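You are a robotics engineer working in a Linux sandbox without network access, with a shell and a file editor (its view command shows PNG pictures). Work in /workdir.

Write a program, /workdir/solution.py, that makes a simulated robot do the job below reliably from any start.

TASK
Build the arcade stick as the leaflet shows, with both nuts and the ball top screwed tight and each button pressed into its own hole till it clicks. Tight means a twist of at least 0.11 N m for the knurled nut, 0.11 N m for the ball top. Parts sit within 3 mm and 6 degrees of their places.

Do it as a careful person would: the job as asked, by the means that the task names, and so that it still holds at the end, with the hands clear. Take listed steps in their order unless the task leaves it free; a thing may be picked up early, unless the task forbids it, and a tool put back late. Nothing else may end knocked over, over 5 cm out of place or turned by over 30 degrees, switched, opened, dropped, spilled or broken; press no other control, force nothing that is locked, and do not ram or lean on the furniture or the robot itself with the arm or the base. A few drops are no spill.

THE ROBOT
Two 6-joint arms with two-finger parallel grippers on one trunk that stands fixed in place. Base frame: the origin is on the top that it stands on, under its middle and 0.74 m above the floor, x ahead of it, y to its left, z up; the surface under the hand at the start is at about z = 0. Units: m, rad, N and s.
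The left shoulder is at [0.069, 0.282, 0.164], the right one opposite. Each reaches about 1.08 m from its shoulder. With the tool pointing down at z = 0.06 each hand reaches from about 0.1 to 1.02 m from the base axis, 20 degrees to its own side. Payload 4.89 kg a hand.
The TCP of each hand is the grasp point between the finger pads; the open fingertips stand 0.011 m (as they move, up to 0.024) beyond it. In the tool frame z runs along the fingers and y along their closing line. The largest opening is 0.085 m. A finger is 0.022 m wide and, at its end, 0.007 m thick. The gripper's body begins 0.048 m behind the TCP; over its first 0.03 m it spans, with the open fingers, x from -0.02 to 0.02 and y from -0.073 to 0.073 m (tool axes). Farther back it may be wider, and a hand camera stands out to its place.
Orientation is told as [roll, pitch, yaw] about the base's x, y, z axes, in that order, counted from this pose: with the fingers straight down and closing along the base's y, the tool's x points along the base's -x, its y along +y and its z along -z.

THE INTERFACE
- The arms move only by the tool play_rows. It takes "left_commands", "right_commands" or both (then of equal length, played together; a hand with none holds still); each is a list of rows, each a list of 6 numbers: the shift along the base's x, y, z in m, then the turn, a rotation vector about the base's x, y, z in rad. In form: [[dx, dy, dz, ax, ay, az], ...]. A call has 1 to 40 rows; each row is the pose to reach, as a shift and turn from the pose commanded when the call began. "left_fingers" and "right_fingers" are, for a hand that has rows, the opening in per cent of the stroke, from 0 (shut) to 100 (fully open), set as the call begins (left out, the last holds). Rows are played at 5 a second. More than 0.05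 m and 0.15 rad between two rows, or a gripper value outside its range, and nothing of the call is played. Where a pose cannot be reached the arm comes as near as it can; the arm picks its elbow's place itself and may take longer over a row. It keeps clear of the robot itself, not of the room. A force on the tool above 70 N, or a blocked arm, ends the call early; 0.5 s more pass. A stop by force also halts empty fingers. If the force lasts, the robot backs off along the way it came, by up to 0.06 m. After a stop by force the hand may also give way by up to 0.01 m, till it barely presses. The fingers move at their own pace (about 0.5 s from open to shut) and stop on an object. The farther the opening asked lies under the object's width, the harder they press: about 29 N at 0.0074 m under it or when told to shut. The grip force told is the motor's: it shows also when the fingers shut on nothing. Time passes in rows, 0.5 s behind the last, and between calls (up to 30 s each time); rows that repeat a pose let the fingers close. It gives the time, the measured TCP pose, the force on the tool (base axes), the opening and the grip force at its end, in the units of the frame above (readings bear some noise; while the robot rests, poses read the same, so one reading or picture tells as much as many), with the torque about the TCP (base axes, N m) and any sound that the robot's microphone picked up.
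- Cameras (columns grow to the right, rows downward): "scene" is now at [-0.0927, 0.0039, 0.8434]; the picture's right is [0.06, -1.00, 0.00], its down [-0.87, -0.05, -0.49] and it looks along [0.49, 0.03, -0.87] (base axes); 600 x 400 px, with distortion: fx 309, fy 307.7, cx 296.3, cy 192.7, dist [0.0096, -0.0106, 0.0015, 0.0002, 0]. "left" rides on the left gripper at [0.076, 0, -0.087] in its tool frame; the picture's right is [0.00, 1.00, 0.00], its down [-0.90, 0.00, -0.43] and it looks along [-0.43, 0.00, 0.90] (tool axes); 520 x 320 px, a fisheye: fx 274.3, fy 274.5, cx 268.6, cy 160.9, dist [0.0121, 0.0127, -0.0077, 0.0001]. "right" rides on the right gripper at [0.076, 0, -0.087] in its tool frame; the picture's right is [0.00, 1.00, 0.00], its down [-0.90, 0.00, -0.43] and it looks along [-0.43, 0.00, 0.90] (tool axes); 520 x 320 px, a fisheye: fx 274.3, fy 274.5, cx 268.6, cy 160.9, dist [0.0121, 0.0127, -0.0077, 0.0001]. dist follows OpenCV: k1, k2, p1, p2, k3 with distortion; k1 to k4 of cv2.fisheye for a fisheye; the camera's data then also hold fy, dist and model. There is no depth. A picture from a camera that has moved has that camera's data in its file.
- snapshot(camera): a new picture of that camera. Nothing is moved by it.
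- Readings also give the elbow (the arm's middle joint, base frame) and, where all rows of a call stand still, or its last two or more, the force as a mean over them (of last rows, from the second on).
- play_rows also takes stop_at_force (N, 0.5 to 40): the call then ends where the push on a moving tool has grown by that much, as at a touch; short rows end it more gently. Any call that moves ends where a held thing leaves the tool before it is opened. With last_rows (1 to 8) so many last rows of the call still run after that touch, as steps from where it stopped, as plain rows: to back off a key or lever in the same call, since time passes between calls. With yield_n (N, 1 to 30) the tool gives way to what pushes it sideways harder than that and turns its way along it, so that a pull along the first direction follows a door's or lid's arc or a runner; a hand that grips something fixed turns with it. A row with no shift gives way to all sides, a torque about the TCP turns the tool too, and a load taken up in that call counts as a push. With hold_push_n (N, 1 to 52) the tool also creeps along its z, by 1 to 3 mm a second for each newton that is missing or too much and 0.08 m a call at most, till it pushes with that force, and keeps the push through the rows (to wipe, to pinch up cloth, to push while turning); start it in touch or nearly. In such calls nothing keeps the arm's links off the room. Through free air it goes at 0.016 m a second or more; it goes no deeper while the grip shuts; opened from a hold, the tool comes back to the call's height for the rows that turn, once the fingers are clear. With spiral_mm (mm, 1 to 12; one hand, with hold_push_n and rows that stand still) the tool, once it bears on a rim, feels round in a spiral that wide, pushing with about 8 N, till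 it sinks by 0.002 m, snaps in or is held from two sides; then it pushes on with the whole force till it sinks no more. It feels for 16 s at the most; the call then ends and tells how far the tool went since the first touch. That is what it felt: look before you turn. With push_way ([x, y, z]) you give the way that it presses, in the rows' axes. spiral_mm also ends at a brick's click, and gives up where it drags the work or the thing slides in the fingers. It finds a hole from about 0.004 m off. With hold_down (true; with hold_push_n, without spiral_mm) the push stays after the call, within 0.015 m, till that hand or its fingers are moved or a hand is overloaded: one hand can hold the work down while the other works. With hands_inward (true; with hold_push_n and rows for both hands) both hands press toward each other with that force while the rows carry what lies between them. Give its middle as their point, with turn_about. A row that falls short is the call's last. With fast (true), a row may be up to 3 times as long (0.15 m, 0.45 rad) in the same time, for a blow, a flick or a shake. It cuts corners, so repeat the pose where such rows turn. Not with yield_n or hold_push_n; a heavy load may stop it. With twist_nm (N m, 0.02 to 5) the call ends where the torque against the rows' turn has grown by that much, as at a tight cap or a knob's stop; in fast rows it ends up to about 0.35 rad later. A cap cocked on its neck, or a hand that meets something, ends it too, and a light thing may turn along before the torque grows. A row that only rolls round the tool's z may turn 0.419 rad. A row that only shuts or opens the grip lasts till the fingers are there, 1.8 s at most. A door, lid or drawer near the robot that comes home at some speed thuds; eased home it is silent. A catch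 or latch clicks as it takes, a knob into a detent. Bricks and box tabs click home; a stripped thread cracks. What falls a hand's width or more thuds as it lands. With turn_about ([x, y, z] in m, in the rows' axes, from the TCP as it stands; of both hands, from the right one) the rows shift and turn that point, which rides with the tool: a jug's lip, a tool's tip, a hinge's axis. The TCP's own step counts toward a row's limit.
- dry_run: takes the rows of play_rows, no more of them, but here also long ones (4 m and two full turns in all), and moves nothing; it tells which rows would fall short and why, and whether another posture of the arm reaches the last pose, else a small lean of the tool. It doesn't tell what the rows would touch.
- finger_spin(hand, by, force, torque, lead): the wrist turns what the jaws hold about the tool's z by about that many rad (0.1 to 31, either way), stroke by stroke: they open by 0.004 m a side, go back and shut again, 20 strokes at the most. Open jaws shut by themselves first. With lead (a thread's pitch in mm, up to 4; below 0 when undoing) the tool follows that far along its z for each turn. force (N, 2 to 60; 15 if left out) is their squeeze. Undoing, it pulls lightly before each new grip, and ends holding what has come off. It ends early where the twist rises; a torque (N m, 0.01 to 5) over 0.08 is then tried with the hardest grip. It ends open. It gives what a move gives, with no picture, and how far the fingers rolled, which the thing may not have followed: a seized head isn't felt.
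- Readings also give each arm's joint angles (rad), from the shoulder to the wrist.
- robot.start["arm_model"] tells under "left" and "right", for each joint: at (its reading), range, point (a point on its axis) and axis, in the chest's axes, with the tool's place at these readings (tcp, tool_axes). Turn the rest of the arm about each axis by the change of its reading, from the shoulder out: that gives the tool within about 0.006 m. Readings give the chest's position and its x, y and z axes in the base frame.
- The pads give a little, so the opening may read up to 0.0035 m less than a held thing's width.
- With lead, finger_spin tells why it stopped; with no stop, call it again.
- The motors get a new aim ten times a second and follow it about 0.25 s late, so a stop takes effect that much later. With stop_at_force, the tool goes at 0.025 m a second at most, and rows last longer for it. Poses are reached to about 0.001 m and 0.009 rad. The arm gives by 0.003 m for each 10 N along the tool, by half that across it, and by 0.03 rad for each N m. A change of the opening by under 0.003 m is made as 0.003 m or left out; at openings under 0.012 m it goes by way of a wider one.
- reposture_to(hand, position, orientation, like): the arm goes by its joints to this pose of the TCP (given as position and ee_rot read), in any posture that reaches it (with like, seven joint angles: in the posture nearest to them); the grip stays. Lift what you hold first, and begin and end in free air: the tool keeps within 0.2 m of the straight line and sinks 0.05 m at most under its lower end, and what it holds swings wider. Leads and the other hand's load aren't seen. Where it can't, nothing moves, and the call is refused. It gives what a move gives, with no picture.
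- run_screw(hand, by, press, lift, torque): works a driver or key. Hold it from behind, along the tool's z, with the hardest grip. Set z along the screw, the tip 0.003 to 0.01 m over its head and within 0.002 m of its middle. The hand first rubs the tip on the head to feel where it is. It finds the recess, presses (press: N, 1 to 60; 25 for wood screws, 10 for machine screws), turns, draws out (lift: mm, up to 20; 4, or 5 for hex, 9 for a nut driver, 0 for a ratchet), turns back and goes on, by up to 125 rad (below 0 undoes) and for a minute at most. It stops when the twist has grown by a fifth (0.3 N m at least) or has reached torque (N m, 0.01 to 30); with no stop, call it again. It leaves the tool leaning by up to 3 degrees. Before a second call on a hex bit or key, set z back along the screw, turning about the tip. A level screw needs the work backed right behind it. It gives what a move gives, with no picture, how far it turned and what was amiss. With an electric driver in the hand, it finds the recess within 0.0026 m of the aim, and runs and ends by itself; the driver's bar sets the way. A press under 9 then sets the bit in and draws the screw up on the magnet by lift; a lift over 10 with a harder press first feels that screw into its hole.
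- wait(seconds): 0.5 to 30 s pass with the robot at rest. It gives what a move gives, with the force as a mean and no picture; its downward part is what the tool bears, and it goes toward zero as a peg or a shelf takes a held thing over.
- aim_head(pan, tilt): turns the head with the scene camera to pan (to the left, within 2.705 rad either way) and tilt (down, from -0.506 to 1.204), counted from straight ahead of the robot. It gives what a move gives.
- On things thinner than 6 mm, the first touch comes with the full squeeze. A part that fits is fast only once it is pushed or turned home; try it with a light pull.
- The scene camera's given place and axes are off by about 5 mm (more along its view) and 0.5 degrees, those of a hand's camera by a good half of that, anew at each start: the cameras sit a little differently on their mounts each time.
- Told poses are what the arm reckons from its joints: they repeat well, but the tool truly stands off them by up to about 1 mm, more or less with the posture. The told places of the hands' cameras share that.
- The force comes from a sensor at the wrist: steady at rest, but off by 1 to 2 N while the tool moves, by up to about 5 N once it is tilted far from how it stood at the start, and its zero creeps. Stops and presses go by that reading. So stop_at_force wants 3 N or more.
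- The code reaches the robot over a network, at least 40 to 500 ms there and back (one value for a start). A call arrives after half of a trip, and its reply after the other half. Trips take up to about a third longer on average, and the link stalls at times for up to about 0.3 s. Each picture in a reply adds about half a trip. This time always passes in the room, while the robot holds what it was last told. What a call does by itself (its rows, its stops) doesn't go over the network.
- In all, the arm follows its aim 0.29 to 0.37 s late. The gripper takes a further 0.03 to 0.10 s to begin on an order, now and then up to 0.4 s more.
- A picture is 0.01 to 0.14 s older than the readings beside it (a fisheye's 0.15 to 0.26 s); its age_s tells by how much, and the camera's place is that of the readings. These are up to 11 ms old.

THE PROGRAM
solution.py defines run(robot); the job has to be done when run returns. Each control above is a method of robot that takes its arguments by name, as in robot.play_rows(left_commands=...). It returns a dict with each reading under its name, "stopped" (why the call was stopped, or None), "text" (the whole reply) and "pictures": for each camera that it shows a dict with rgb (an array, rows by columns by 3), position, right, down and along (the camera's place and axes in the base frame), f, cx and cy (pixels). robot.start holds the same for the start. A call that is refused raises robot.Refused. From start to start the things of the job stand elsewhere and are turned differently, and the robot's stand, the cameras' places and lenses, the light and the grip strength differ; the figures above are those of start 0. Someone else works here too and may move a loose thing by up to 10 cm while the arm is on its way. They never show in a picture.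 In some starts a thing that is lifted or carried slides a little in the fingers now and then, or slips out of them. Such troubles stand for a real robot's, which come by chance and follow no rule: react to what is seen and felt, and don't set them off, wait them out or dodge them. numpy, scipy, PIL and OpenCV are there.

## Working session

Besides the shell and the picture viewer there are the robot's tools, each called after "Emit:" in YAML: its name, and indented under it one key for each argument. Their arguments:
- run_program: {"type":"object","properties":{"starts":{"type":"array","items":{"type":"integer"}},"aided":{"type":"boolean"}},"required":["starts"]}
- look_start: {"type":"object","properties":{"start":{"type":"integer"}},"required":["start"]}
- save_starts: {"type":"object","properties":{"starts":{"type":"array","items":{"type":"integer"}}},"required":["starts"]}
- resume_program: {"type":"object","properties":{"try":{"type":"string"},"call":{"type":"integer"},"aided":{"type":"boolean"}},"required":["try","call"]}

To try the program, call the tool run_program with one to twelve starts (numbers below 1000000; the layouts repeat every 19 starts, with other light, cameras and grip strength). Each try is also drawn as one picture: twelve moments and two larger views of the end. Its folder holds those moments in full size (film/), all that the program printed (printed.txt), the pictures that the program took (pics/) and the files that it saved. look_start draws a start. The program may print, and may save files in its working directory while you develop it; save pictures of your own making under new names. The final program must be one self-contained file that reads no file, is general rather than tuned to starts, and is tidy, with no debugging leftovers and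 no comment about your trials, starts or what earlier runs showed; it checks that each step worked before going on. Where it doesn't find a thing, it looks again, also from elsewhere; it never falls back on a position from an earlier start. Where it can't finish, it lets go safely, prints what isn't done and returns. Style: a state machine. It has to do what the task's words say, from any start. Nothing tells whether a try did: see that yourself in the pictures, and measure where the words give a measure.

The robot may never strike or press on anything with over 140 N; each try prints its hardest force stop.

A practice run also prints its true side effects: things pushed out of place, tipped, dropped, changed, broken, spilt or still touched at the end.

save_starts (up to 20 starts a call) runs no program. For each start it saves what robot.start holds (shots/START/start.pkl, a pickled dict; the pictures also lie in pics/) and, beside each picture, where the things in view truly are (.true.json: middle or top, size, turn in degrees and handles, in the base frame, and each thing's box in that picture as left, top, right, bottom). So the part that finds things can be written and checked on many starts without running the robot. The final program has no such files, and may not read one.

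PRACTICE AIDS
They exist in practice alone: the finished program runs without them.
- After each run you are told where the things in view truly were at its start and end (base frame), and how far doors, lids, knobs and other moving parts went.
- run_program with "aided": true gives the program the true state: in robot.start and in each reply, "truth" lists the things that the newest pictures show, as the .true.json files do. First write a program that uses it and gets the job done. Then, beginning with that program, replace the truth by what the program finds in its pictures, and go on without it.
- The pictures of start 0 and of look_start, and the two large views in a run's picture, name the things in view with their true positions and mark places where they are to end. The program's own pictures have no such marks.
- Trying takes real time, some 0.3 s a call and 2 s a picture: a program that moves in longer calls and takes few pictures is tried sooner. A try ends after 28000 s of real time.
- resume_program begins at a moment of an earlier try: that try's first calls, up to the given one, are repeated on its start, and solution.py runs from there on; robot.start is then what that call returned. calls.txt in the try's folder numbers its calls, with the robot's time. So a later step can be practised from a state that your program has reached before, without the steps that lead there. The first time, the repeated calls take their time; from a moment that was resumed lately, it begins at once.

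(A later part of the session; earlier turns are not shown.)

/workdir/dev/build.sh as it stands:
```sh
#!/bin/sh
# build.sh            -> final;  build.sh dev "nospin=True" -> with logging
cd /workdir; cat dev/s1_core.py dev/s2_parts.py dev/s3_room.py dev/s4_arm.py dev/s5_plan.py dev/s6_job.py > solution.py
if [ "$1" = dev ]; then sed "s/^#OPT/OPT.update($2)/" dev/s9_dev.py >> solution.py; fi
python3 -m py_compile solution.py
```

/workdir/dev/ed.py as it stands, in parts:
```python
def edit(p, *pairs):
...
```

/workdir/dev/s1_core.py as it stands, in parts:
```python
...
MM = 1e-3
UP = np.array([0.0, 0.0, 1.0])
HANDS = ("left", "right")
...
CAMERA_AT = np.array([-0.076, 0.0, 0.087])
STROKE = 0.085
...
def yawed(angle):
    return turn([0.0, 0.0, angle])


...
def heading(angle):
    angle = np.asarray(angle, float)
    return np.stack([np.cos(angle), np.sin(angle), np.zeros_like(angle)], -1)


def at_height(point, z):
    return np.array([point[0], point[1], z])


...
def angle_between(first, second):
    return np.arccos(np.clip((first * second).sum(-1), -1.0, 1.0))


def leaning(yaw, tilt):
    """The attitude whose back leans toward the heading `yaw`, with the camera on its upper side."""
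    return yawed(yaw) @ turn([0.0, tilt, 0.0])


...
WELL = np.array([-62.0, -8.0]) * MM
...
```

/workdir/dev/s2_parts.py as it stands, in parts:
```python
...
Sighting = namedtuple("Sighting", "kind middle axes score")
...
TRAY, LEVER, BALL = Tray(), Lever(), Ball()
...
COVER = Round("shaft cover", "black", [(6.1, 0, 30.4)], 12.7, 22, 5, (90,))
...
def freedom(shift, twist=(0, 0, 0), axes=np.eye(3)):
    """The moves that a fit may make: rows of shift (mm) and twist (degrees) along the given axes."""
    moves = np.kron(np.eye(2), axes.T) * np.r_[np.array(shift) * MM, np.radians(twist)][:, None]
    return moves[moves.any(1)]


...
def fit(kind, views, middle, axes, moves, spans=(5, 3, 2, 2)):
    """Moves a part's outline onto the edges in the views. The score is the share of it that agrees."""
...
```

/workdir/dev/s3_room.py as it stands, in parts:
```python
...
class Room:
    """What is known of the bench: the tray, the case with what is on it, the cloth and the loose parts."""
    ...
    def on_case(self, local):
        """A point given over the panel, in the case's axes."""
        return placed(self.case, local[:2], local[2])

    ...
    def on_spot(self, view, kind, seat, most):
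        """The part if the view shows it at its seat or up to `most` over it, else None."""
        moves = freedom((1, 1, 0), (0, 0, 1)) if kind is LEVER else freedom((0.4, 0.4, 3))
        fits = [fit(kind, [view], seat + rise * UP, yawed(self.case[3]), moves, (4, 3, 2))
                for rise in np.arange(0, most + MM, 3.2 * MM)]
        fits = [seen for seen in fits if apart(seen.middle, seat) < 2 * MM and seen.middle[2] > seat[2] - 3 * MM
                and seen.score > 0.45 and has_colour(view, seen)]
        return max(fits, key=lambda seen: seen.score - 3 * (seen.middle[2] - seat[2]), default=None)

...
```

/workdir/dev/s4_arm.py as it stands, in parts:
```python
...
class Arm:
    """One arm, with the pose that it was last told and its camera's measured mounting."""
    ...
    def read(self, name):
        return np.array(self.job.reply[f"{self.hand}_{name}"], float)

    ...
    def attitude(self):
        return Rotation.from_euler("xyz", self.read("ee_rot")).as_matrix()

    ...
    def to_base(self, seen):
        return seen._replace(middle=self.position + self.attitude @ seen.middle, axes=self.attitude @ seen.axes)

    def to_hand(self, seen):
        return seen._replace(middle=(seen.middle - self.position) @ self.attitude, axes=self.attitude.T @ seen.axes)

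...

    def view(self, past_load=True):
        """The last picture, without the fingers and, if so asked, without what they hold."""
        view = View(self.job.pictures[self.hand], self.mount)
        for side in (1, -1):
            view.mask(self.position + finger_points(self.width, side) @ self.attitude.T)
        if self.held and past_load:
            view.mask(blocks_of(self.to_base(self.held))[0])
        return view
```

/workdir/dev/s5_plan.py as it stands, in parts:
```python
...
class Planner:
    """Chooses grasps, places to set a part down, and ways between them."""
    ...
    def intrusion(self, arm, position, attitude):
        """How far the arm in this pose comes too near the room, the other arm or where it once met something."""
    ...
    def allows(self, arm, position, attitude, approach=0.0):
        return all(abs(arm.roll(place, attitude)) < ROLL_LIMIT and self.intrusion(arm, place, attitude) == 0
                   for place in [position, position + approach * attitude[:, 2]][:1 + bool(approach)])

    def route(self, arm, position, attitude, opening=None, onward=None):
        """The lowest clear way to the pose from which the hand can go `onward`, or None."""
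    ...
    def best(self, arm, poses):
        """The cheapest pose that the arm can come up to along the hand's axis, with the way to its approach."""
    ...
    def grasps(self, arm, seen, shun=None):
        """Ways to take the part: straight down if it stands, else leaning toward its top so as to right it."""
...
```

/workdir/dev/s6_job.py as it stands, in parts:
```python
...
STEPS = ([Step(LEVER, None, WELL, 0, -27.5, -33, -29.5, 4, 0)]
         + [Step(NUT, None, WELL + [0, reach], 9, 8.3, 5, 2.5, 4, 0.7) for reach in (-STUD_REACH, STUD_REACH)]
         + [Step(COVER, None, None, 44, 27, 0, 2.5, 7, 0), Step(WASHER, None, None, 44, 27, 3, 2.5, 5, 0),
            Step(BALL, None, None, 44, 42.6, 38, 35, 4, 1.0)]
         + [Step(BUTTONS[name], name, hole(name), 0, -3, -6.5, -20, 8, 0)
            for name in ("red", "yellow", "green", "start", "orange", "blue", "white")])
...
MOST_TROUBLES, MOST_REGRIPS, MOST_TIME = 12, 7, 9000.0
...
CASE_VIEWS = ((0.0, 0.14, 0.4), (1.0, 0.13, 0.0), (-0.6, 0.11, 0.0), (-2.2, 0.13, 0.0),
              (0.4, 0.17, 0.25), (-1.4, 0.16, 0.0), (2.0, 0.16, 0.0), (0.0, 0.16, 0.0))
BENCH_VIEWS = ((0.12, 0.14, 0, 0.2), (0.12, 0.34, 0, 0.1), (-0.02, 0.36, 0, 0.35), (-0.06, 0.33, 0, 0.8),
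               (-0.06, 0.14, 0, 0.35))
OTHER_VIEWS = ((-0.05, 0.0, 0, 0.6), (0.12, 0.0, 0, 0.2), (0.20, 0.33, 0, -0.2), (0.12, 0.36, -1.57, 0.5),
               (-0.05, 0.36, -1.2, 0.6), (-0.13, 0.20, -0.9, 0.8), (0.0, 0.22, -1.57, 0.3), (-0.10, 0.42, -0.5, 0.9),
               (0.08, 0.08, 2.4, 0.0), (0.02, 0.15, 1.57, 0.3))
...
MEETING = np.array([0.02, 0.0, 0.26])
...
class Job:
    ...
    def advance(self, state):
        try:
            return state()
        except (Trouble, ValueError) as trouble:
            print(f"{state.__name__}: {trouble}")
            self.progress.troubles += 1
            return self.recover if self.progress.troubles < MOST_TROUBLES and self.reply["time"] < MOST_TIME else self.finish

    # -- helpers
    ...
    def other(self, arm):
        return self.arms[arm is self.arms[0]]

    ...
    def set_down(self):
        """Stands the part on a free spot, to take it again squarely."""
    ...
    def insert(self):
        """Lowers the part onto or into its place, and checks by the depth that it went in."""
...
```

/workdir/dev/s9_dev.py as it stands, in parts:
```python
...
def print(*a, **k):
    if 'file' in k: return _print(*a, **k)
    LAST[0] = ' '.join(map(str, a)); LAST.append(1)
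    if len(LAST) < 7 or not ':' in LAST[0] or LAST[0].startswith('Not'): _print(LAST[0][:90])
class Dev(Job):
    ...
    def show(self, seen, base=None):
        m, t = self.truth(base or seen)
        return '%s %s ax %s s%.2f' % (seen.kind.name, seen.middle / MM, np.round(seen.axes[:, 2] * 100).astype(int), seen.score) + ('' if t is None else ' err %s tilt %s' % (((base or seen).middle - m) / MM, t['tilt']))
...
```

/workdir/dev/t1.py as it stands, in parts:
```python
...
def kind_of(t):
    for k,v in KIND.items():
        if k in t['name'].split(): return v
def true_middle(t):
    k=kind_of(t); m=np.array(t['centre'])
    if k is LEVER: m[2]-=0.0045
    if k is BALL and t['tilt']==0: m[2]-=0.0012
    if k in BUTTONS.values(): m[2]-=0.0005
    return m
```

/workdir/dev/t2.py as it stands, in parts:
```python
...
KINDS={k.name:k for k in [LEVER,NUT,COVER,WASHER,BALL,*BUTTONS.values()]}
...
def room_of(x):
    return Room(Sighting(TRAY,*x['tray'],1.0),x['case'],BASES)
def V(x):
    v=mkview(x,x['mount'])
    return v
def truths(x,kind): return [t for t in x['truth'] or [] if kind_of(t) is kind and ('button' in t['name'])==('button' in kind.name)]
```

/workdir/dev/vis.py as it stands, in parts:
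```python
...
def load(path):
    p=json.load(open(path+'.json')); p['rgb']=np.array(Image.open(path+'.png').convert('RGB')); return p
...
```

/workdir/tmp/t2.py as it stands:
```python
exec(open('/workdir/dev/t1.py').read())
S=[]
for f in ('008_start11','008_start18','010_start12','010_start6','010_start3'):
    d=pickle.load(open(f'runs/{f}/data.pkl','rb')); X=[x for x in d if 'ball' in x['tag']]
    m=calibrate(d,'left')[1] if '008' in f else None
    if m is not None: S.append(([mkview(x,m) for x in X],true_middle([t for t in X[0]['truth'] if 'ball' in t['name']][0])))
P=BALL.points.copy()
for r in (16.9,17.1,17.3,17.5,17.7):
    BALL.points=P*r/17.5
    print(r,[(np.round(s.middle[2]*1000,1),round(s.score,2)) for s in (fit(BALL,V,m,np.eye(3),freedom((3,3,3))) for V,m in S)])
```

```bash
cd /workdir; sed -n 290,540p dev/s6_job.py; cat dev/s9_dev.py
```

```text
            arm.bumps.append(grasp.position + HAND_LENGTH * grasp.attitude[:, 2])
            raise Trouble(f"something is in the way to the {seen.kind.name}")
        arm.set_fingers(0.0)
        if abs(arm.width - seen.kind.width) > 2.2 * MM and (seen.axes[2, 2] > 0.9 or arm.width < 0.6 * seen.kind.width):
            raise Trouble(f"the fingers closed to {arm.width / MM:.1f} mm on the {seen.kind.name}")
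        held = arm.to_hand(seen)
        arm.held = held._replace(middle=held.middle * [1, 0, 1])
        progress.plumb = grasp.attitude[2, 2] > 0.999 and abs(arm.width - seen.kind.width) < 2.2 * MM
        self.room.forget(seen.middle)
        if arm.touch(arm.aim + 0.008 * UP, 9, 4 * MM):
            self.let_go(grasp.opening)
            progress.refuted.append(seen.middle)
            raise Trouble(f"what was taken for the {seen.kind.name} is stuck")
        arm.move(arm.aim + 0.042 * UP, step=0.02)
        return self.inspect if seen.kind is BALL else self.carry if progress.plumb and is_square(arm.held) else self.set_down

    def inspect(self):
        """Shows the ball's underside to the other hand's camera, to see where its hole is."""
        arm, viewer, progress = self.arm, self.other(self.arm), self.progress
        side, meeting, found = arm.side * math.pi / 2, self.room.tray.middle + MEETING, []
        for attitude in (leaning(side, 1.1), leaning(-side, -0.35)):
            self.go(arm, meeting - attitude @ arm.held.middle, attitude)
            if not found:
                facing = leaning(side, -1.0)
                self.go(viewer, meeting + [0, -0.19 * arm.side, 0.01] - facing @ CAMERA_AT, facing, STROKE)
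            for view in (viewer.look(), arm.look(past_load=False)):
                ball = fit(BALL, [view], arm.to_base(arm.held).middle, np.eye(3), freedom((4, 4, 4)), (12, 7, 4, 2, 2))
                way_in, clear = ball_hole(view, ball.middle)
                found.append((clear * (ball.score > 0.35), len(found), -way_in @ arm.attitude))
            if max(found)[0] > 0.3:
                break
        viewer.move(viewer.aim + [0, -0.06 * arm.side, 0.03])
        self.park(viewer)
        clear, _, axis = max(found)
        progress.hole_seen = clear > 0.3
        arm.held = arm.held._replace(axes=upright_axes(axis if progress.hole_seen else UP))
        return self.carry if progress.hole_seen and progress.plumb and is_square(arm.held) else self.set_down

    def set_down(self):
        """Stands the part on a free spot, to take it again squarely."""
        arm, progress, kind = self.arm, self.progress, self.arm.held.kind
        for _ in range(3):
            pose, way = self.planner.best(arm, self.planner.set_downs(arm))
            arm.follow(way)
            points = swept(pose.position, pose.attitude, pose.opening)
            expected = crowding(self.planner.reliefs(), points)
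            self.scan()
            if crowding(self.planner.reliefs(), points) < expected + 4:
                break
        arm.move(pose.position + 0.02 * pose.attitude[:, 2], step=0.02)
        arm.touch(pose.position, 3)
        left = arm.to_base(arm.held)
        self.let_go(pose.opening)
        arm.move(pose.position + APPROACH * pose.attitude[:, 2], step=0.02)
        if kind is BALL:
            progress.ball_axis = left.axes[:, 2] if left.axes[2, 2] < 0.9 else UP
            progress.shun = None if progress.hole_seen else pose.attitude[:, 1]
        self.room.loose.append(left._replace(score=0.9))
        progress.last_place, progress.regrips = left.middle, progress.regrips + 1
        if progress.regrips > MOST_REGRIPS:
            raise Trouble(f"the {kind.name} will not stand")
        return self.find

    # -- states: putting it in its place

    def carry(self):
        """Brings the part over its place; measures that place, and whether the part has slid in the fingers."""
        arm, step, before = self.arm, self.step, self.over_spot(0)
        attitude = self.working_attitude()
        position = self.over_spot(step.entry + 20) - attitude @ arm.held.middle
        self.go(arm, position + attitude[:, 0] * (0.03 if step.hole else 0.0), attitude, rises=7)
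        if not self.locate_case(arm.look()):
            self.view_case()
            self.go(arm, position, attitude, rises=7)
            arm.look()
        if apart(before, self.over_spot(0)) > 5 * MM:
            return self.carry
        held = arm.to_base(arm.held)
        seen = self.now = arm.to_hand(fit(step.kind, [arm.view(past_load=False)], held.middle, held.axes,
                               freedom((5, 0, 0), axes=arm.attitude), (14, 8, 4, 2, 2)))
        if seen.score > 0.35 and apart(seen.middle, arm.held.middle) > 2.5 * MM:
            print(f"carry: the {step.kind.name} has slid in the fingers")
            return self.set_down
        return self.insert

    def insert(self):
        """Lowers the part onto or into its place, and checks by the depth that it went in."""
        arm, step, held = self.arm, self.step, self.arm.held
        attitude = arm.aim_attitude
        if step.kind is LEVER:
            attitude = yawed(wrap(self.room.case[3] - math.atan2(*(attitude @ held.axes)[1::-1, 0]), math.pi)) @ attitude
        level = self.over_spot(0) - attitude @ held.middle
        lowest, inside = level[2] + step.lowest * MM, level[2] + step.inside * MM
        arm.move(at_height(level, arm.aim[2]), attitude, rest=0)
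        arm.settle(level + (step.entry + 8) * MM * UP, attitude)
        self.progress.placed, self.progress.fast, self.progress.turned = True, False, 0.0
        touched = arm.touch(at_height(level, lowest), step.push)
        if inside < arm.position[2] < level[2] + max(step.entry + 3, 12) * MM:
            arm.feel_around()
            inside += MM
            if not step.lead and lowest + 3 * MM < arm.position[2] < inside:
                arm.touch(at_height(arm.aim, lowest), step.push)
        height = arm.position[2]
        if height > inside or apart(arm.position, level) > 2.8 * MM or not step.hole and (not touched or height < lowest):
            arm.move(at_height(arm.aim, level[2] + (step.entry + 20) * MM), step=0.01)
            raise Trouble(f"the {step.kind.name} stopped at {(height - level[2]) / MM:.1f} mm")
        return self.screw if step.lead else self.release

    def screw(self):
        """Turns the part on till it is tight."""
        arm, step, progress = self.arm, self.step, self.progress
        arm.held = None
        for _ in range(5):
            self.call("finger_spin", hand=arm.hand, by=31, lead=step.lead, torque=TIGHT)
            arm.sync()
            progress.turned += float(self.reply["fingers rolled"])
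            progress.fast = "rose to the torque" in self.reply["text"]
            if progress.fast:
                arm.move(arm.aim + 0.04 * UP, step=0.02)
                return self.verify
            if "nothing" in self.reply["text"] or arm.position[2] < PANEL_Z + 0.003 + tip_depth(step.kind.width):
                break
        raise Trouble(f"the {step.kind.name} does not get tight")

    def release(self):
        arm = self.arm
        self.let_go(self.step.kind.width + 0.008)
        arm.move(arm.aim + (0.015 if self.step.hole else 0.05) * UP, step=0.02)
        return self.press if self.step.hole else self.verify

    def press(self):
        """Presses the button with the shut fingertips, harder and harder, till it clicks."""
        arm, name = self.arm, self.step.kind.name
        top = self.room.on_case([*self.spot, BUTTON_TOP + tip_depth(0.0)])
        arm.move(opening=0.0, rest=3)
        arm.settle(top + 0.012 * UP, arm.aim_attitude)
        free = arm.read("contact_force")
        if not arm.touch(top - 0.003 * UP, 3) or arm.position[2] > top[2] + 0.005:
            self.progress.placed = False
            self.room.mislaid = self.step.kind
            raise Trouble(f"the {name} is not in its hole")
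        while True:
            clicked = "snap" in self.reply["text"] or "click" in self.reply["text"]
            push = arm.read("contact_force") - free
            if clicked or push[2] > MOST_PUSH or self.reply["stopped"] and push[2] > 30 or arm.aim[2] < top[2] - 0.03:
                break
            arm.play([(arm.aim + at_height(push * 0.1 * MM, -2.5 * MM), arm.aim_attitude)])
        proud = arm.position[2] - top[2]
        arm.follow(arm.line(at_height(arm.aim, top[2] + 0.03), arm.aim_attitude, 0.01))
        self.progress.fast = abs(proud) < 2 * MM and (clicked or push[2] > MOST_PUSH and proud < 0.8 * MM)
        if not self.progress.fast:
            raise Trouble(f"the {name} did not click home ({proud / MM:.1f} mm proud)")
        return self.verify

    def verify(self):
        """Looks whether the part sits in its place, and decides what is still to be done to it."""
        step, kind, progress = self.step, self.step.kind, self.progress
        view = self.view_case()
        seat = self.over_spot(step.seat)
        if step.hole:
            if kind.colour != "black" and not shows_colour(view, kind.colour, self.over_spot(-6)):
                return self.missing
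            return self.next_step if progress.fast else self.reach_button
        seen = progress.target = self.room.on_spot(view, kind, seat, (step.entry - step.seat) * MM)
        if seen is None:
            return self.missing
        down = seen.middle[2] < seat[2] + 2.5 * MM
        if not step.lead:
            return self.next_step if down else self.pick
        if progress.fast and (down or THREAD_TURN[0] < progress.turned < THREAD_TURN[1]):
            return self.next_step
        return self.regrip

    def next_step(self):
        """Books the step as done."""
        step, room = self.step, self.room
        if step.kind is LEVER:
            self.shaft = localised(room.case, self.progress.target.middle)
        room.fitted.append((step.kind, np.array([*self.spot, step.seat * MM + step.kind.foot])))
        room.filled |= {step.hole} - {None}
        room.loose = [seen for seen in room.loose if not room.over_case(seen.middle)]
        room.mislaid, self.progress = None, Progress()
        self.steps.pop(0)
        return self.find if self.steps else self.finish

    # -- states: trouble and the end

    def missing(self):
        """Turns to looking for a part that is not in its place, on the case too."""
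        self.progress.placed = self.progress.fast = False
        self.progress.last_place, self.room.mislaid = self.over_spot(0), self.step.kind
        raise Trouble(f"the {self.step.kind.name} is not in its place")

    def reach_button(self):
        """Comes over a button that lies loose in its hole."""
        self.go(self.arm, self.room.on_case([*self.spot, 0.055]), self.working_attitude(), 0.0, rises=5)
        return self.press

    def regrip(self):
        """Comes down around a threaded part that is on but not home; one that jammed is undone first."""
        arm, step, kind, progress = self.arm, self.step, self.step.kind, self.progress
        position = at_height(self.over_spot(0), progress.target.middle[2] + kind.level - kind.reach + tip_depth(kind.width))
        self.go(arm, position + 0.04 * UP, self.working_attitude(), kind.width + 0.012, rises=4)
        if arm.touch(position, 6, 4 * MM):
            raise Trouble(f"something is in the way to the {kind.name}")
        if not progress.fast:
            return self.screw
        self.call("finger_spin", hand=arm.hand, by=-min(31.0, progress.turned + 2 * math.pi), lead=-step.lead, force=30)
        progress.fast, progress.turned = False, 0.0
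        raise Trouble(f"the {kind.name} had jammed on its thread")

    def recover(self):
        """Gets the hand clear, and takes the work up again where that makes sense."""
        if self.room is None:
            return self.orient
        arm, progress = self.arm, self.progress
        for each in self.arms:
            each.sync()
        if arm.has_lost_hold():
            progress.last_place, progress.lookouts, self.room.mislaid = arm.position, None, arm.held.kind
            progress.placed, arm.held = apart(arm.position, self.over_spot(0)) < 0.04, None
        if not arm.held and arm.read("grip_force") > 5 and arm.width > 2 * MM:
            arm.set_fingers(arm.width + 0.008)
        if arm.aim[2] < 0.13:
            arm.touch(arm.aim + 0.04 * arm.aim_attitude[:, 2], 12, 5 * MM)
        if any(each.mount is None for each in self.arms):
            return self.calibrate
        if arm.held:
            progress.placed = False
            self.park(self.other(arm))
            return self.set_down
        return self.verify if progress.placed else self.find

    def finish(self):
        """Puts down what is still held, takes the hands clear, and says what is left to do."""
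        for action in [self.recover, self.set_down] * bool(self.arm.held) + [
                functools.partial(self.park, arm) for arm in (self.arm, self.other(self.arm)) if self.room]:
            try:
                if action != self.set_down or self.arm.held:
                    action()
            except Trouble as trouble:
                print(f"finish: {trouble}")
        print("Not done: " + ", ".join(kind.name for kind in self.wanted) if self.steps else "The arcade stick is built.")


def run(robot):
    Job(robot).run()


# ---- dev logging
import pickle, time, traceback
np.set_printoptions(precision=1, suppress=True, linewidth=200)
OPT = dict(nospin=False, stop=None, first=0, drop={})
#OPT
LAST = ['']
_print = print
def print(*a, **k):
    if 'file' in k: return _print(*a, **k)
    LAST[0] = ' '.join(map(str, a)); LAST.append(1)
    if len(LAST) < 7 or not ':' in LAST[0] or LAST[0].startswith('Not'): _print(LAST[0][:90])
class Dev(Job):
    def __init__(self, robot):
        self.log, self.state, self.dropped = [], '', set()
        self.out = open('log.txt', 'w')
        super().__init__(robot)
    def say(self, *a): print(*a, file=self.out, flush=True)
    def truth(self, seen):
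        T = [t for t in self.reply.get('truth') or [] if seen.kind.name.split()[0] in t['name'].split() and ('button' in t['name']) == ('button' in seen.kind.name)]
        if not T: return None, None
        t = min(T, key=lambda t: np.linalg.norm(seen.middle - t['centre']))
        return np.array(t['centre']) - UP * (0.0043 if seen.kind is LEVER else 0.0012 if seen.kind is BALL and t['tilt'] < 10 else 0.001 if 'button' in t['name'] else 0), t
    def show(self, seen, base=None):
        m, t = self.truth(base or seen)
        return '%s %s ax %s s%.2f' % (seen.kind.name, seen.middle / MM, np.round(seen.axes[:, 2] * 100).astype(int), seen.score) + ('' if t is None else ' err %s tilt %s' % (((base or seen).middle - m) / MM, t['tilt']))
    def call(self, name, **kw):
        super().call(name, **kw)
        extra = [x for x in self.reply['text'].split('\n') if x and not x.startswith(('left', 'right', 'chest', 'head', 'time', 'stops so', 'truth'))]
        if name == 'finger_spin': extra = ['%s rolled %s' % ([e[:60] for e in extra if 'stopped' in e or 'heard' in e], self.reply['fingers rolled'])]
        text = '; '.join(extra)
        for a, b in (("the force on the tool changed by as much as was asked; the commanded pose now lies on the row's line, as far along as the tool got", "touch"), ('; the commanded pose is now the measured one', ''), ('stopped in ', ''), (' tool went since the first touch', ''), ('it sank and bears again, or is held from two sides', 'sank/held')): text = text.replace(a, b)
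        if extra and name != 'snapshot':
            h = self.arm.hand
            self.say('   ', text[:200], 'z %.1f w %.1f F' % (self.reply[h + '_position'][2] / MM, self.reply[h + '_width'] / MM), np.array(self.reply[h + '_contact_force']))
        if name == 'snapshot' and kw['camera'] != 'scene':
            cam = kw['camera']; a = self.arms[cam == 'right']
            self.log.append(dict(tag=self.state, kind=self.steps[0].kind.name if self.steps else '', hand=cam, pic=self.pictures[cam], pos=a.position, att=a.attitude, w=a.width, mount=a.mount, truth=self.reply.get('truth'), left=len(self.steps),
                held=[(b.hand, b.position, b.attitude, b.held.middle, b.held.axes) for b in self.arms if b.held], case=self.room and self.room.case, tray=self.room and self.room.tray[1:3], t=self.reply['time']))
    def examine(self, lead):
        seen = super().examine(lead)
        if seen is None: self.say('%d p%d refuted' % (N[0], len(self.log)), self.show(lead))
        return seen
    def advance(self, state):
        self.state = n = state.__name__; pr = self.progress; tr = pr.troubles; t0 = time.process_time()
        if n == 'find' and OPT['first'] and len(self.steps) == len(STEPS): self.steps = [STEPS[i] for i in OPT['first']]
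        if n == 'screw' and OPT['nospin']:
            pr.fast, pr.turned, state = True, 37, self.release
        if n == OPT['stop']: return None
        key = (n, STEPS.index(self.step) if False else [i for i, s in enumerate(STEPS) if s is self.step][0]) if self.steps else None
        if key in OPT['drop'] and key not in self.dropped:
            self.dropped.add(key); a = self.arm; off = OPT['drop'][key]
            def drop():
                if off is not None: self.go(a, a.aim + np.array(off) * MM, a.aim_attitude, rises=5)
                held = a.held; a.set_fingers(held.kind.width + 0.006); a.move(a.aim + 0.03 * UP); a.set_fingers(0.0); raise Trouble('TEST DROP at %s' % (a.position / MM))
            state = drop
        nxt = super().advance(state); a = self.arm; info = ''
        try:
            if pr.troubles > tr: info = 'TROUBLE ' + LAST[0].split(':', 1)[-1][:110]
            elif n == 'calibrate': info = 'mount %s case %s' % (a.mount * 1000, self.room.case * 1000)
            elif n == 'survey': info = 'tray %s ' % (self.room.tray.middle / MM) + ' '.join('%s%.2f' % (s.kind.name[:3], s.score) for s in self.room.loose)
            elif n == 'find' and nxt == self.pick: info = self.show(pr.target)
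            elif n == 'pick': info = 'w %.1f tilt %.0f held %s' % (a.width / MM, math.degrees(angle_between(a.attitude[:, 2], UP)), a.held.middle / MM)
            elif n == 'carry': info = 'w %.1f dx %.1f ' % (a.width / MM, (self.now.middle - a.held.middle)[0] / MM) + self.show(self.now, a.to_base(a.held)) + ' SLID' * (nxt == self.set_down)
            elif n == 'inspect': info = '%s ' % pr.hole_seen + self.show(a.held, a.to_base(a.held))
            elif n == 'insert': info = 'z %.1f' % (a.position[2] / MM)
            elif n == 'set_down': info = 'at %s tilt %.0f' % (pr.last_place / MM, math.degrees(angle_between(a.attitude[:, 2], UP)))
            elif n == 'verify': info = nxt.__name__ + ('' if self.step.hole or not pr.target else ' ' + self.show(pr.target) + ' off %s turned %.0f' % ((pr.target.middle - self.over_spot(self.step.seat)) / MM, pr.turned))
        except Exception: info = traceback.format_exc()[-200:]
        if info or n in ('press', 'finish'): self.say('%d t%.0f p%d c%.0f %s' % (N[0], self.reply['time'], len(self.log), time.process_time() - t0, n), info)
        return nxt
N = [0]
class Counted:
    def __init__(self, robot): self._r = robot
    def __getattr__(self, k):
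        v = getattr(self._r, k)
        if k in ('start', 'Refused'): return v
        def f(**kw):
            N[0] += 1; return v(**kw)
        return f
def run(robot):
    job = Dev(Counted(robot))
    try: job.run()
    finally: pickle.dump(job.log, open('data.pkl', 'wb'))
```

```bash
cd /workdir; cat dev/t2.py; cat /tmp/t3.py; cat dev/ed.py; cat dev/lg.sh; cat dev/pv.py; ls runs
```

```text
import sys,pickle,time,glob; sys.path.insert(0,'/workdir/dev')
exec(''.join(open(f'/workdir/dev/{n}.py').read() for n in ('s1_core','s2_parts','s3_room','s4_arm','s5_plan','s6_job')))
from vis import mont
np.set_printoptions(precision=1, suppress=True, linewidth=200)
exec(open('/workdir/dev/t1.py').read().split("from vis import mont")[1])
KINDS={k.name:k for k in [LEVER,NUT,COVER,WASHER,BALL,*BUTTONS.values()]}
BASES=[np.array([0.06,0.42,0.164]),np.array([0.06,-0.42,0.164])]
def room_of(x):
    return Room(Sighting(TRAY,*x['tray'],1.0),x['case'],BASES)
def V(x):
    v=mkview(x,x['mount'])
    return v
def truths(x,kind): return [t for t in x['truth'] or [] if kind_of(t) is kind and ('button' in t['name'])==('button' in kind.name)]
exec(open('/workdir/dev/t2.py').read())
import collections
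res=collections.defaultdict(list); rng=np.random.default_rng(0)
for r in sorted(glob.glob('runs/01[12]_start*')):
    d=pickle.load(open(r+'/data.pkl','rb')); done=set()
    for i,x in enumerate(d[:-1]):
        if x['tag']=='find' and d[i+1]['tag']=='find' and (i+2>=len(d) or d[i+2]['tag']!='find'):
            kind=KINDS[x['kind']]; room=room_of(x); vs=[V(x),V(d[i+1])]; tip=d[i+1]['pos']-0.08*d[i+1]['att'][:,2]
            T=[t for t in truths(d[i+1],kind) if apart(np.array(t['centre']),tip)<0.025]
            if not T or (kind.name,tuple(T[0]['centre'][:1])) in done: continue
            done.add((kind.name,tuple(T[0]['centre'][:1])))
            m=true_middle(T[0]); t0=time.time()
            s=room.identify(Sighting(kind,m+rng.normal(0,1.5*MM,3)*[1,1,0],yawed(math.radians(T[0]['yaw'])) if kind is LEVER else np.eye(3),0.5),vs,list(KINDS.values()))
            tilt=None if s is None else math.degrees(angle_between(s.axes[:,2],UP))
            if s is None or s.score<0.55 or apart(s.middle,m)>1.6*MM or (kind is not BALL and abs(tilt-T[0]['tilt'])>10) or (kind is NUT and T[0]['tilt']>5):
                print(r[5:],i+1,kind.name,T[0]['tilt'],None if s is None else '%.0f %.2f %s'%(tilt,s.score,(s.middle-m)/MM))
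            if s: res[kind.name].append((s.score,time.time()-t0))
for k,v in res.items(): print(k,len(v),np.percentile(np.array(v)[:,0]*100,[0,20,50]),np.array(v)[:,1].max().round(1))
def edit(p, *pairs):
    p='/workdir/dev/'+p; s=open(p).read()
    for a,b in pairs:
        if isinstance(a,tuple):
            i=s.index(a[0]); j=s.index(a[1],i) if a[1] else len(s); s=s[:i]+b+s[j:]
        else:
            assert a in s,(p,a); s=s.replace(a,b)
    open(p,'w').write(s)
#!/bin/sh
cut -c1-${4:-190} /workdir/runs/$1/log.txt | sed -n "${2:-1},${3:-999}p"
import sys,pickle; sys.path.insert(0,'/workdir/dev')
from vis import *
# pv.py out cols run:idx ...
ims=[]; cache={}
for a in sys.argv[3:]:
    r,i=a.split(':')
    if r not in cache: cache={r:pickle.load(open(f'/workdir/runs/{r}/data.pkl','rb'))}
    im=np.array(cache[r][int(i)-1]['pic']['rgb']).astype(np.uint8).copy(); cv2.putText(im,a,(4,14),0,0.5,(255,255,0),1); ims.append(im)
mont(ims,int(sys.argv[2]),sys.argv[1])
002_start0
003_start11
004_start0
005_start0
006_start0
007_start0
008_start11
008_start18
008_start4
009_start12
009_start3
009_start6
010_start12
010_start3
010_start6
011_start0
011_start3
012_start1
012_start11
012_start12
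012_start13
012_start14
012_start18
012_start4
012_start6
```

```bash
cd /workdir; cat > /tmp/t4.py <<'EOF'
exec(open('/workdir/dev/t2.py').read())
import collections
ims=[]
for r in sorted(glob.glob('runs/01[12]_start*')):
    d=pickle.load(open(r+'/data.pkl','rb'))
    for i,x in enumerate(d):
        if x['tag']=='verify' and x['kind'] in ('knurled nut','shaft cover','dust washer','ball top','lever unit'):
            kind=KINDS[x['kind']]; room=room_of(x); v=V(x)
            step=STEPS[len(STEPS)-x['left']] if x['left']<=13 else None
            if step.kind is not kind: continue
            spot=WELL if step.spot is None else step.spot
            seat=room.on_case([*spot,step.seat*MM+kind.foot])
            s=room.on_spot(v,kind,seat,(step.entry-step.seat)*MM)
            T=sorted(truths(x,kind),key=lambda t:np.linalg.norm(np.array(t['centre'])-seat))
            print(r[5:],i+1,kind.name,'truth-seat',(true_middle(T[0])-seat)/MM if T else None, T and T[0]['size'],'seen',None if s is None else ((s.middle-seat)/MM,round(s.score,2)))
EOF
python3 /tmp/t4.py
```

```text
Traceback (most recent call last):
  File "/tmp/t4.py", line 9, in <module>
    step=STEPS[len(STEPS)-x['left']] if x['left']<=13 else None
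                                        ~^^^^^^^^
KeyError: 'left'
```

```bash
cd /workdir; cat > /tmp/t4.py <<'EOF'
exec(open('/workdir/dev/t2.py').read())
import collections
ims=[]
for r in sorted(glob.glob('runs/01[12]_start*')):
    d=pickle.load(open(r+'/data.pkl','rb'))
    for i,x in enumerate(d):
        if x['tag'] in ('verify','check') and x['kind'] in ('knurled nut','shaft cover','dust washer','ball top','lever unit'):
            kind=KINDS[x['kind']]; room=room_of(x); v=V(x)
            for step in [s for s in STEPS if s.kind is kind]:
                spot=WELL if step.spot is None else step.spot
                seat=room.on_case([*spot,step.seat*MM+kind.foot])
                s=room.on_spot(v,kind,seat,(step.entry-step.seat)*MM)
                T=sorted(truths(x,kind),key=lambda t:np.linalg.norm(np.array(t['centre'])-seat))
                if T and np.linalg.norm(true_middle(T[0])-seat)<0.03: print(r[5:],i+1,kind.name,'truth-seat',(true_middle(T[0])-seat)/MM,'seen',None if s is None else ((s.middle-seat)/MM,round(s.score,2)))
EOF
python3 /tmp/t4.py
```

```text
011_start0 23 lever unit truth-seat [ 0.3 -0.6 -1. ] seen (array([ 0. , -0.4,  0. ]), np.float64(0.64))
011_start0 28 knurled nut truth-seat [ 0.4 -0.4  5.4] seen (array([-0.1, -0.8,  5.3]), np.float64(0.66))
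011_start0 33 knurled nut truth-seat [0.9 0.6 5.4] seen None
011_start0 33 knurled nut truth-seat [ 0.9 -0.3  5.4] seen (array([0.1, 0. , 5.2]), np.float64(0.79))
011_start0 42 shaft cover truth-seat [0.2 0.  0.3] seen (array([-0.4, -0.1,  2.1]), np.float64(0.88))
011_start0 47 dust washer truth-seat [0.1 0.2 0.5] seen (array([0.1, 0.3, 0.2]), np.float64(0.97))
011_start0 54 ball top truth-seat [-0.1  0.3  5.6] seen (array([-0.4,  0.5,  6.3]), np.float64(0.88))
011_start3 23 lever unit truth-seat [-0.1 -0.2 -1. ] seen (array([ 0.1, -0. ,  0. ]), np.float64(0.67))
011_start3 35 knurled nut truth-seat [-0.8  0.6  5.4] seen (array([-0.3, -0.3,  3.4]), np.float64(0.77))
011_start3 40 knurled nut truth-seat [0.6 0.5 5.4] seen None
011_start3 40 knurled nut truth-seat [-0.3  0.5  5.4] seen (array([-0.2, -0.5,  4.1]), np.float64(0.74))
011_start3 48 shaft cover truth-seat [ 1.  -0.7  0.3] seen (array([0.5, 0.1, 2.1]), np.float64(0.96))
011_start3 53 dust washer truth-seat [ 1.  -0.7  0.5] seen (array([ 0.8, -0.7,  0. ]), np.float64(0.87))
011_start3 71 ball top truth-seat [ 0.1 -0.3  5.6] seen (array([ 0.6, -0.4,  6.1]), np.float64(0.86))
012_start1 24 lever unit truth-seat [ 0.4  0.5 -1. ] seen (array([0.3, 0.2, 0. ]), np.float64(0.57))
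012_start1 30 knurled nut truth-seat [-0.6 -0.4  0.4] seen (array([-0.5,  0.1,  0.2]), np.float64(0.76))
012_start1 40 knurled nut truth-seat [-0.7  0.5  0.4] seen None
012_start1 40 knurled nut truth-seat [-0.7  0.2  0.4] seen (array([-0.6,  0.6, -0.2]), np.float64(0.8))
012_start1 50 shaft cover truth-seat [0.6 0.7 0.3] seen (array([-0.7,  0.5,  2.9]), np.float64(0.78))
012_start1 56 dust washer truth-seat [0.6 0.6 0.5] seen (array([0.3, 0.9, 0.2]), np.float64(0.95))
012_start1 64 ball top truth-seat [-1.4  0.9 -0.4] seen (array([-0.9,  1.3,  0.6]), np.float64(0.82))
012_start11 24 lever unit truth-seat [ 0.2  0.2 -1. ] seen (array([0.2, 0.4, 0. ]), np.float64(0.69))
012_start11 30 knurled nut truth-seat [-1.   0.3  0.4] seen (array([-0.1,  0.3, -0.6]), np.float64(0.68))
012_start12 24 lever unit truth-seat [ 0.6  0.1 -1. ] seen (array([-0. , -0.1,  0. ]), np.float64(0.72))
012_start12 40 knurled nut truth-seat [-0.3  0.1  0.4] seen (array([-0.6, -0.3, -1.7]), np.float64(0.74))
012_start13 24 lever unit truth-seat [ 0.4  0.7 -1. ] seen (array([-0.2, -0.4,  0. ]), np.float64(0.75))
012_start13 30 knurled nut truth-seat [-0.6  1.4  0.4] seen (array([-1. , -0.2, -2.8]), np.float64(0.79))
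012_start13 36 knurled nut truth-seat [-1.7  1.4  0.4] seen None
012_start13 36 knurled nut truth-seat [-0.7  1.4  0.4] seen (array([-0.5, -0.3, -1.8]), np.float64(0.83))
012_start13 46 shaft cover truth-seat [0.4 0.4 0.3] seen (array([0.2, 0.1, 2.6]), np.float64(0.92))
012_start13 52 dust washer truth-seat [-0.8  0.4  0.5] seen (array([-0.8, -0.5, -0.1]), np.float64(0.94))
012_start14 24 lever unit truth-seat [-1.4  0.8 -1. ] seen (array([-0.6,  0.6,  0. ]), np.float64(0.69))
012_start14 30 knurled nut truth-seat [-0.4  1.2  0.4] seen (array([ 0.1,  0.9, -0.2]), np.float64(0.67))
012_start14 40 knurled nut truth-seat [-1.3  0.6  0.4] seen None
012_start14 40 knurled nut truth-seat [-1.3  0.6  0.4] seen (array([-0.1,  0.6, -1.4]), np.float64(0.75))
012_start14 95 shaft cover truth-seat [-0.6  0.3  0.3] seen (array([-0.6,  0.8,  2.9]), np.float64(0.81))
012_start14 101 dust washer truth-seat [0.4 0.3 0.5] seen (array([0.6, 0.8, 0.5]), np.float64(0.94))
012_start14 109 ball top truth-seat [-2.4  0.8 -0.4] seen (array([-0.8,  1.1, -1.1]), np.float64(0.48))
012_start18 24 lever unit truth-seat [ 0.3  0.3 -1. ] seen (array([-0.,  0.,  0.]), np.float64(0.69))
012_start18 30 knurled nut truth-seat [-0.3  0.8  0.4] seen (array([-0.2,  0.5,  0.7]), np.float64(0.87))
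012_start4 24 lever unit truth-seat [-0.1 -0.5 -1. ] seen (array([0.1, 0.3, 0. ]), np.float64(0.79))
012_start4 30 knurled nut truth-seat [-2.4 -0.6  0.4] seen (array([-1.5, -0.2, -0.4]), np.float64(0.74))
012_start4 52 knurled nut truth-seat [-0.7 -0.5  0.4] seen None
012_start4 52 knurled nut truth-seat [ 0.2 -0.6  0.4] seen (array([ 0.4, -0.2, -0.9]), np.float64(0.76))
012_start4 68 shaft cover truth-seat [-0.4 -1.4  0.3] seen (array([-0.4,  0. ,  3.3]), np.float64(0.88))
012_start4 74 dust washer truth-seat [-0.4 -1.3  0.5] seen (array([ 0.2, -0.3,  0.1]), np.float64(0.95))
012_start4 96 ball top truth-seat [-0.4 -0.3 -0.4] seen (array([-0.1,  0.2,  0.3]), np.float64(0.86))
012_start6 24 lever unit truth-seat [-0.2 -0.5 -1. ] seen (array([ 0.3, -0.4,  0. ]), np.float64(0.76))
012_start6 30 knurled nut truth-seat [-1.1  0.4  0.4] seen (array([-0.4,  0.3, -1. ]), np.float64(0.77))
012_start6 36 knurled nut truth-seat [-1.3  1.5  0.4] seen None
012_start6 36 knurled nut truth-seat [-1.3  0.8  0.4] seen (array([-0.7,  0.5, -0.9]), np.float64(0.82))
012_start6 42 shaft cover truth-seat [-0.  -0.4  0.3] seen (array([-0.2, -0.8,  3. ]), np.float64(0.76))
012_start6 48 dust washer truth-seat [0.3 0.2 0.5] seen (array([ 0.6, -0.2,  1.3]), np.float64(0.94))
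012_start6 68 ball top truth-seat [ 0.1  0.5 -0.4] seen (array([-0.1, -0.2,  0.5]), np.float64(0.88))
```

```bash
cd /workdir; cat > /tmp/e.py <<'EOF'
import sys; sys.path.insert(0,'/workdir/dev')
from ed import edit
edit('s3_room.py', ("seen.middle[2] > seat[2] - 3 * MM", "seen.middle[2] > seat[2] - 5 * MM"))
edit('s6_job.py', ("down = seen.middle[2] < seat[2] + 2.5 * MM", "down = seen.middle[2] < seat[2] + (6.0 if kind is COVER else 2.5) * MM"))
EOF
python3 /tmp/e.py
cat > /tmp/t5.py <<'EOF'
exec(open('/workdir/dev/t2.py').read())
import types
for r in ('012_start1','012_start13','012_start4'):
    d=pickle.load(open(f'runs/{r}/data.pkl','rb')); x=d[20]
    st=pickle.load(open(f'shots/{r.split("start")[1]}/start.pkl','rb'))
    job=types.SimpleNamespace(reply=st)
    arms=[Arm(job,h) for h in HANDS]
    for a in arms: a.can=lambda *a,**k: True
    room=Room(Sighting(TRAY,*x['tray'],1.0),x['case'],[a.shoulder for a in arms]); P=Planner(room,arms)
    def put(a,p,R): a.aim,a.aim_attitude=np.array(p),R
    def home():
        for a in arms: put(a,P.home(a),np.eye(3))
    for arm in arms:
        home(); viewer=arms[arm is arms[0]]
        print(r,arm.hand,'home intr',P.intrusion(arm,arm.aim,arm.aim_attitude))
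        print(' bench',[ '%d'%(1000*P.intrusion(arm,at_height(room.tray.middle+[x_,y*arm.side,0],0.2),leaning(yaw*arm.side,t))) for x_,y,yaw,t in BENCH_VIEWS+OTHER_VIEWS])
        print(' case',[ '%d'%(1000*P.intrusion(arm,at_height(room.case,h)+(0.01+0.05*t)*heading(yaw*arm.side),leaning(yaw*arm.side,t))) for yaw,h,t in CASE_VIEWS])
        side,meeting=arm.side*math.pi/2,room.tray.middle+MEETING
        for k,att in enumerate((leaning(side,1.1),leaning(-side,-0.35))):
            p=meeting-att@np.array([0,0,-0.005]); t0=time.time()
            w=P.route(arm,p,att,0.034); print(' holder',P.intrusion(arm,p,att),P.allows(arm,p,att),w and len(w),round(time.time()-t0,2)); put(arm,p,att)
            if k==0:
                facing=leaning(side,-1.0); q=meeting+[0,-0.19*arm.side,0.01]-facing@CAMERA_AT
                w=P.route(viewer,q,facing,STROKE); print(' viewer',P.intrusion(viewer,q,facing),P.allows(viewer,q,facing),w and len(w)); put(viewer,q,facing)
        put(viewer,viewer.aim+[0,-0.06*arm.side,0.03],viewer.aim_attitude)
        w=P.route(viewer,P.home(viewer),np.eye(3)); print(' park',w and len(w))
    home()
    for t in x['truth']:
        k=kind_of(t)
        if k is None or k not in KINDS.values(): continue
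        m=true_middle(t); arm=arms[bool(m[1]<room.tray.middle[1])]; t0=time.time()
        s=Sighting(k,m,yawed(math.radians(t['yaw'])) if k is LEVER else np.eye(3),1.0)
        try:
            g,w=P.best(arm,P.grasps(arm,s)); print('  ',k.name,m/MM,'cost %.1f tilt %.0f'%(g.cost,math.degrees(angle_between(g.attitude[:,2],UP))),len(w),round(time.time()-t0,2))
        except Trouble as e: print('  ',k.name,e)
EOF
python3 /tmp/t5.py
```

```text
012_start1 left home intr 0.0
 bench ['0', '0', '0', '0', '0', '0', '0', '0', '0', '0', '0', '0', '0', '0', '0']
 case ['0', '0', '0', '0', '0', '0', '0', '0']
 holder 0.0 True 20 0.04
 viewer 0.0 True 20
 holder 0.0 True 33 0.1
 park 18
012_start1 right home intr 0.0
 bench ['0', '0', '0', '0', '0', '0', '0', '0', '0', '0', '0', '0', '0', '0', '0']
 case ['0', '0', '0', '0', '0', '0', '0', '0']
 holder 0.0 True 20 0.03
 viewer 0.0 True 18
 holder 0.0 True 34 0.13
 park 18
   lever unit [420.  250.   36.5] cost 0.0 tilt 0 7 0.09
   shaft cover [222. 437.  15.] cost 2.2 tilt 17 10 0.55
   dust washer [380. 350.  18.] cost 0.6 tilt 0 7 0.96
   knurled nut [271. 260.  12.] cost 0.0 tilt 0 9 0.96
   knurled nut [244. 353.  12.] cost 2.2 tilt 17 9 0.62
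   ball top [487.  369.   19.8] cost 0.3 tilt 0 8 0.49
   start button [493.  -50.   18.5] cost 0.0 tilt 0 10 0.88
   green button [ 420.  -291.    18.5] cost 0.0 tilt 0 7 0.69
   yellow button [ 370.  -135.    18.5] cost 0.0 tilt 0 8 1.07
   red button [ 295.  -199.    18.5] cost 0.0 tilt 0 8 0.85
   white button [ 122.  -255.    13.5] cost 2.3 tilt 30 11 0.4
   blue button [ 260.  -134.    18.5] cost 0.0 tilt 0 9 0.93
   orange button [ 480.  -254.    18.5] cost 0.0 tilt 0 7 0.74
012_start13 left home intr 0.0
 bench ['0', '0', '0', '0', '0', '0', '0', '0', '0', '0', '0', '0', '0', '0', '0']
 case ['0', '0', '0', '0', '0', '0', '0', '0']
 holder 0.0 True 20 0.03
 viewer 0.0 True 18
 holder 0.0 True 34 0.13
 park 18
012_start13 right home intr 0.0
 bench ['0', '0', '0', '0', '0', '0', '0', '0', '0', '0', '0', '0', '0', '0', '0']
 case ['0', '0', '0', '0', '0', '0', '0', '0']
 holder 0.0 True 20 0.03
 viewer 0.0 True 20
 holder 0.0 True 33 0.11
 park 18
   lever unit [420.  150.   36.5] cost 0.0 tilt 0 7 0.13
   shaft cover [208. 318.  15.] cost 2.2 tilt 17 10 0.66
   dust washer [380. 250.  18.] cost 0.6 tilt 0 7 0.95
   knurled nut [144. 155.   7.] cost 2.2 tilt 17 11 1.09
   knurled nut [311. 248.  12.] cost 0.3 tilt 0 8 1.01
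   ball top [487. 336.  17.] cost 0.2 tilt 0 14 0.42
   start button [ 448.  -265.    18.5] cost 0.0 tilt 0 7 1.18
   green button [ 348.  -331.    18.5] cost 0.0 tilt 0 7 0.94
   yellow button [ 348.  -235.    18.5] cost 0.0 tilt 0 8 0.91
   red button [ 251.  -298.    18.5] cost 2.2 tilt 17 9 0.59
   white button [ 188.  -374.    13.5] cost 2.3 tilt 30 10 0.37
   blue button [ 240.  -237.    18.5] cost 0.0 tilt 0 10 0.74
   orange button [ 422.  -362.    18.5] cost 0.0 tilt 0 7 0.79
012_start4 left home intr 0.0
 bench ['0', '0', '0', '0', '0', '0', '0', '0', '0', '0', '0', '0', '0', '0', '0']
 case ['0', '0', '0', '0', '0', '0', '0', '0']
 holder 0.0 True 20 0.02
 viewer 0.0 True 18
 holder 0.0 True 34 0.09
 park 18
012_start4 right home intr 0.0
 bench ['0', '0', '0', '0', '0', '0', '0', '0', '0', '0', '0', '0', '0', '0', '0']
 case ['0', '0', '0', '0', '0', '0', '0', '0']
 holder 0.0 True 19 0.02
 viewer 0.0 True 21
 holder 0.0 True 33 0.09
 park 19
   lever unit [420.  100.   36.5] cost 0.0 tilt 0 7 0.08
   shaft cover [255. 194.  20.] cost 2.2 tilt 17 8 0.59
   dust washer [380. 200.  18.] cost 0.6 tilt 0 7 0.7
   knurled nut [279.  86.  12.] cost 0.0 tilt 0 9 1.01
   knurled nut [233. 126.  12.] cost 2.5 tilt 17 9 0.8
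   ball top [367. 337.  17.] cost 2.2 tilt 17 10 0.25
   start button [ 473.  -271.    18.5] cost 0.0 tilt 0 8 0.93
   green button [ 474.  -333.    18.5] cost 0.0 tilt 0 7 0.95
   yellow button [ 419.  -269.    18.5] cost 0.0 tilt 0 8 1.0
   red button [ 253.  -347.    18.5] cost 2.2 tilt 17 9 0.58
   white button [ 315.  -531.    13.5] cost 0.0 tilt 0 11 0.59
   blue button [ 269.  -287.    18.5] cost 0.0 tilt 0 9 0.76
   orange button [ 473.  -401.    18.5] cost 0.0 tilt 0 7 0.84
```

```bash
cd /workdir; cat > /tmp/e.py <<'EOF'
import sys; sys.path.insert(0,'/workdir/dev')
from ed import edit
edit('s4_arm.py', ('''    def view(self, past_load=True):''', '''    def load_seen(self):
        """The held part, in the hand's axes, as the last picture shows it."""
        held, moves = self.to_base(self.held), freedom((5, 0, 0), axes=self.attitude)
        return self.to_hand(fit(held.kind, [self.view(False)], held.middle, held.axes, moves, (14, 8, 4, 2, 2)))

    def view(self, past_load=True):'''))
edit('s6_job.py', (('        held = arm.to_base(arm.held)\n        seen = self.now', '        if seen.score > 0.35 and apart'), '        seen = arm.load_seen()\n'),
 (('        for action in [self.recover, self.set_down]', '        print("Not done'), '''        actions = [self.recover, self.put_away] * bool(self.steps)
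        actions += [functools.partial(self.park, arm) for arm in (self.arm, self.other(self.arm))]
        for action in actions if self.room else ():
            try:
                action()
            except (Trouble, ValueError) as trouble:
                print(f"finish: {trouble}")
'''),
 ('''    def finish(self):''', '''    def put_away(self):
        if self.arm.held:
            self.set_down()

    def finish(self):'''),
 ('''            return self.recover if self.progress.troubles < MOST_TROUBLES and self.reply["time"] < MOST_TIME else self.finish
''','''            hopeless = self.progress.troubles >= MOST_TROUBLES or self.reply["time"] > MOST_TIME
            return self.finish if hopeless else self.recover
'''))
edit('s9_dev.py', ("elif n == 'carry': info = 'w %.1f dx %.1f ' % (a.width / MM, (self.now.middle - a.held.middle)[0] / MM) + self.show(self.now, a.to_base(a.held))", "elif n == 'carry': now = a.load_seen(); info = 'w %.1f dx %.1f ' % (a.width / MM, (now.middle - a.held.middle)[0] / MM) + self.show(now, a.to_base(a.held))"))
EOF
python3 /tmp/e.py; dev/build.sh dev ""
```

```text
(no output)
```

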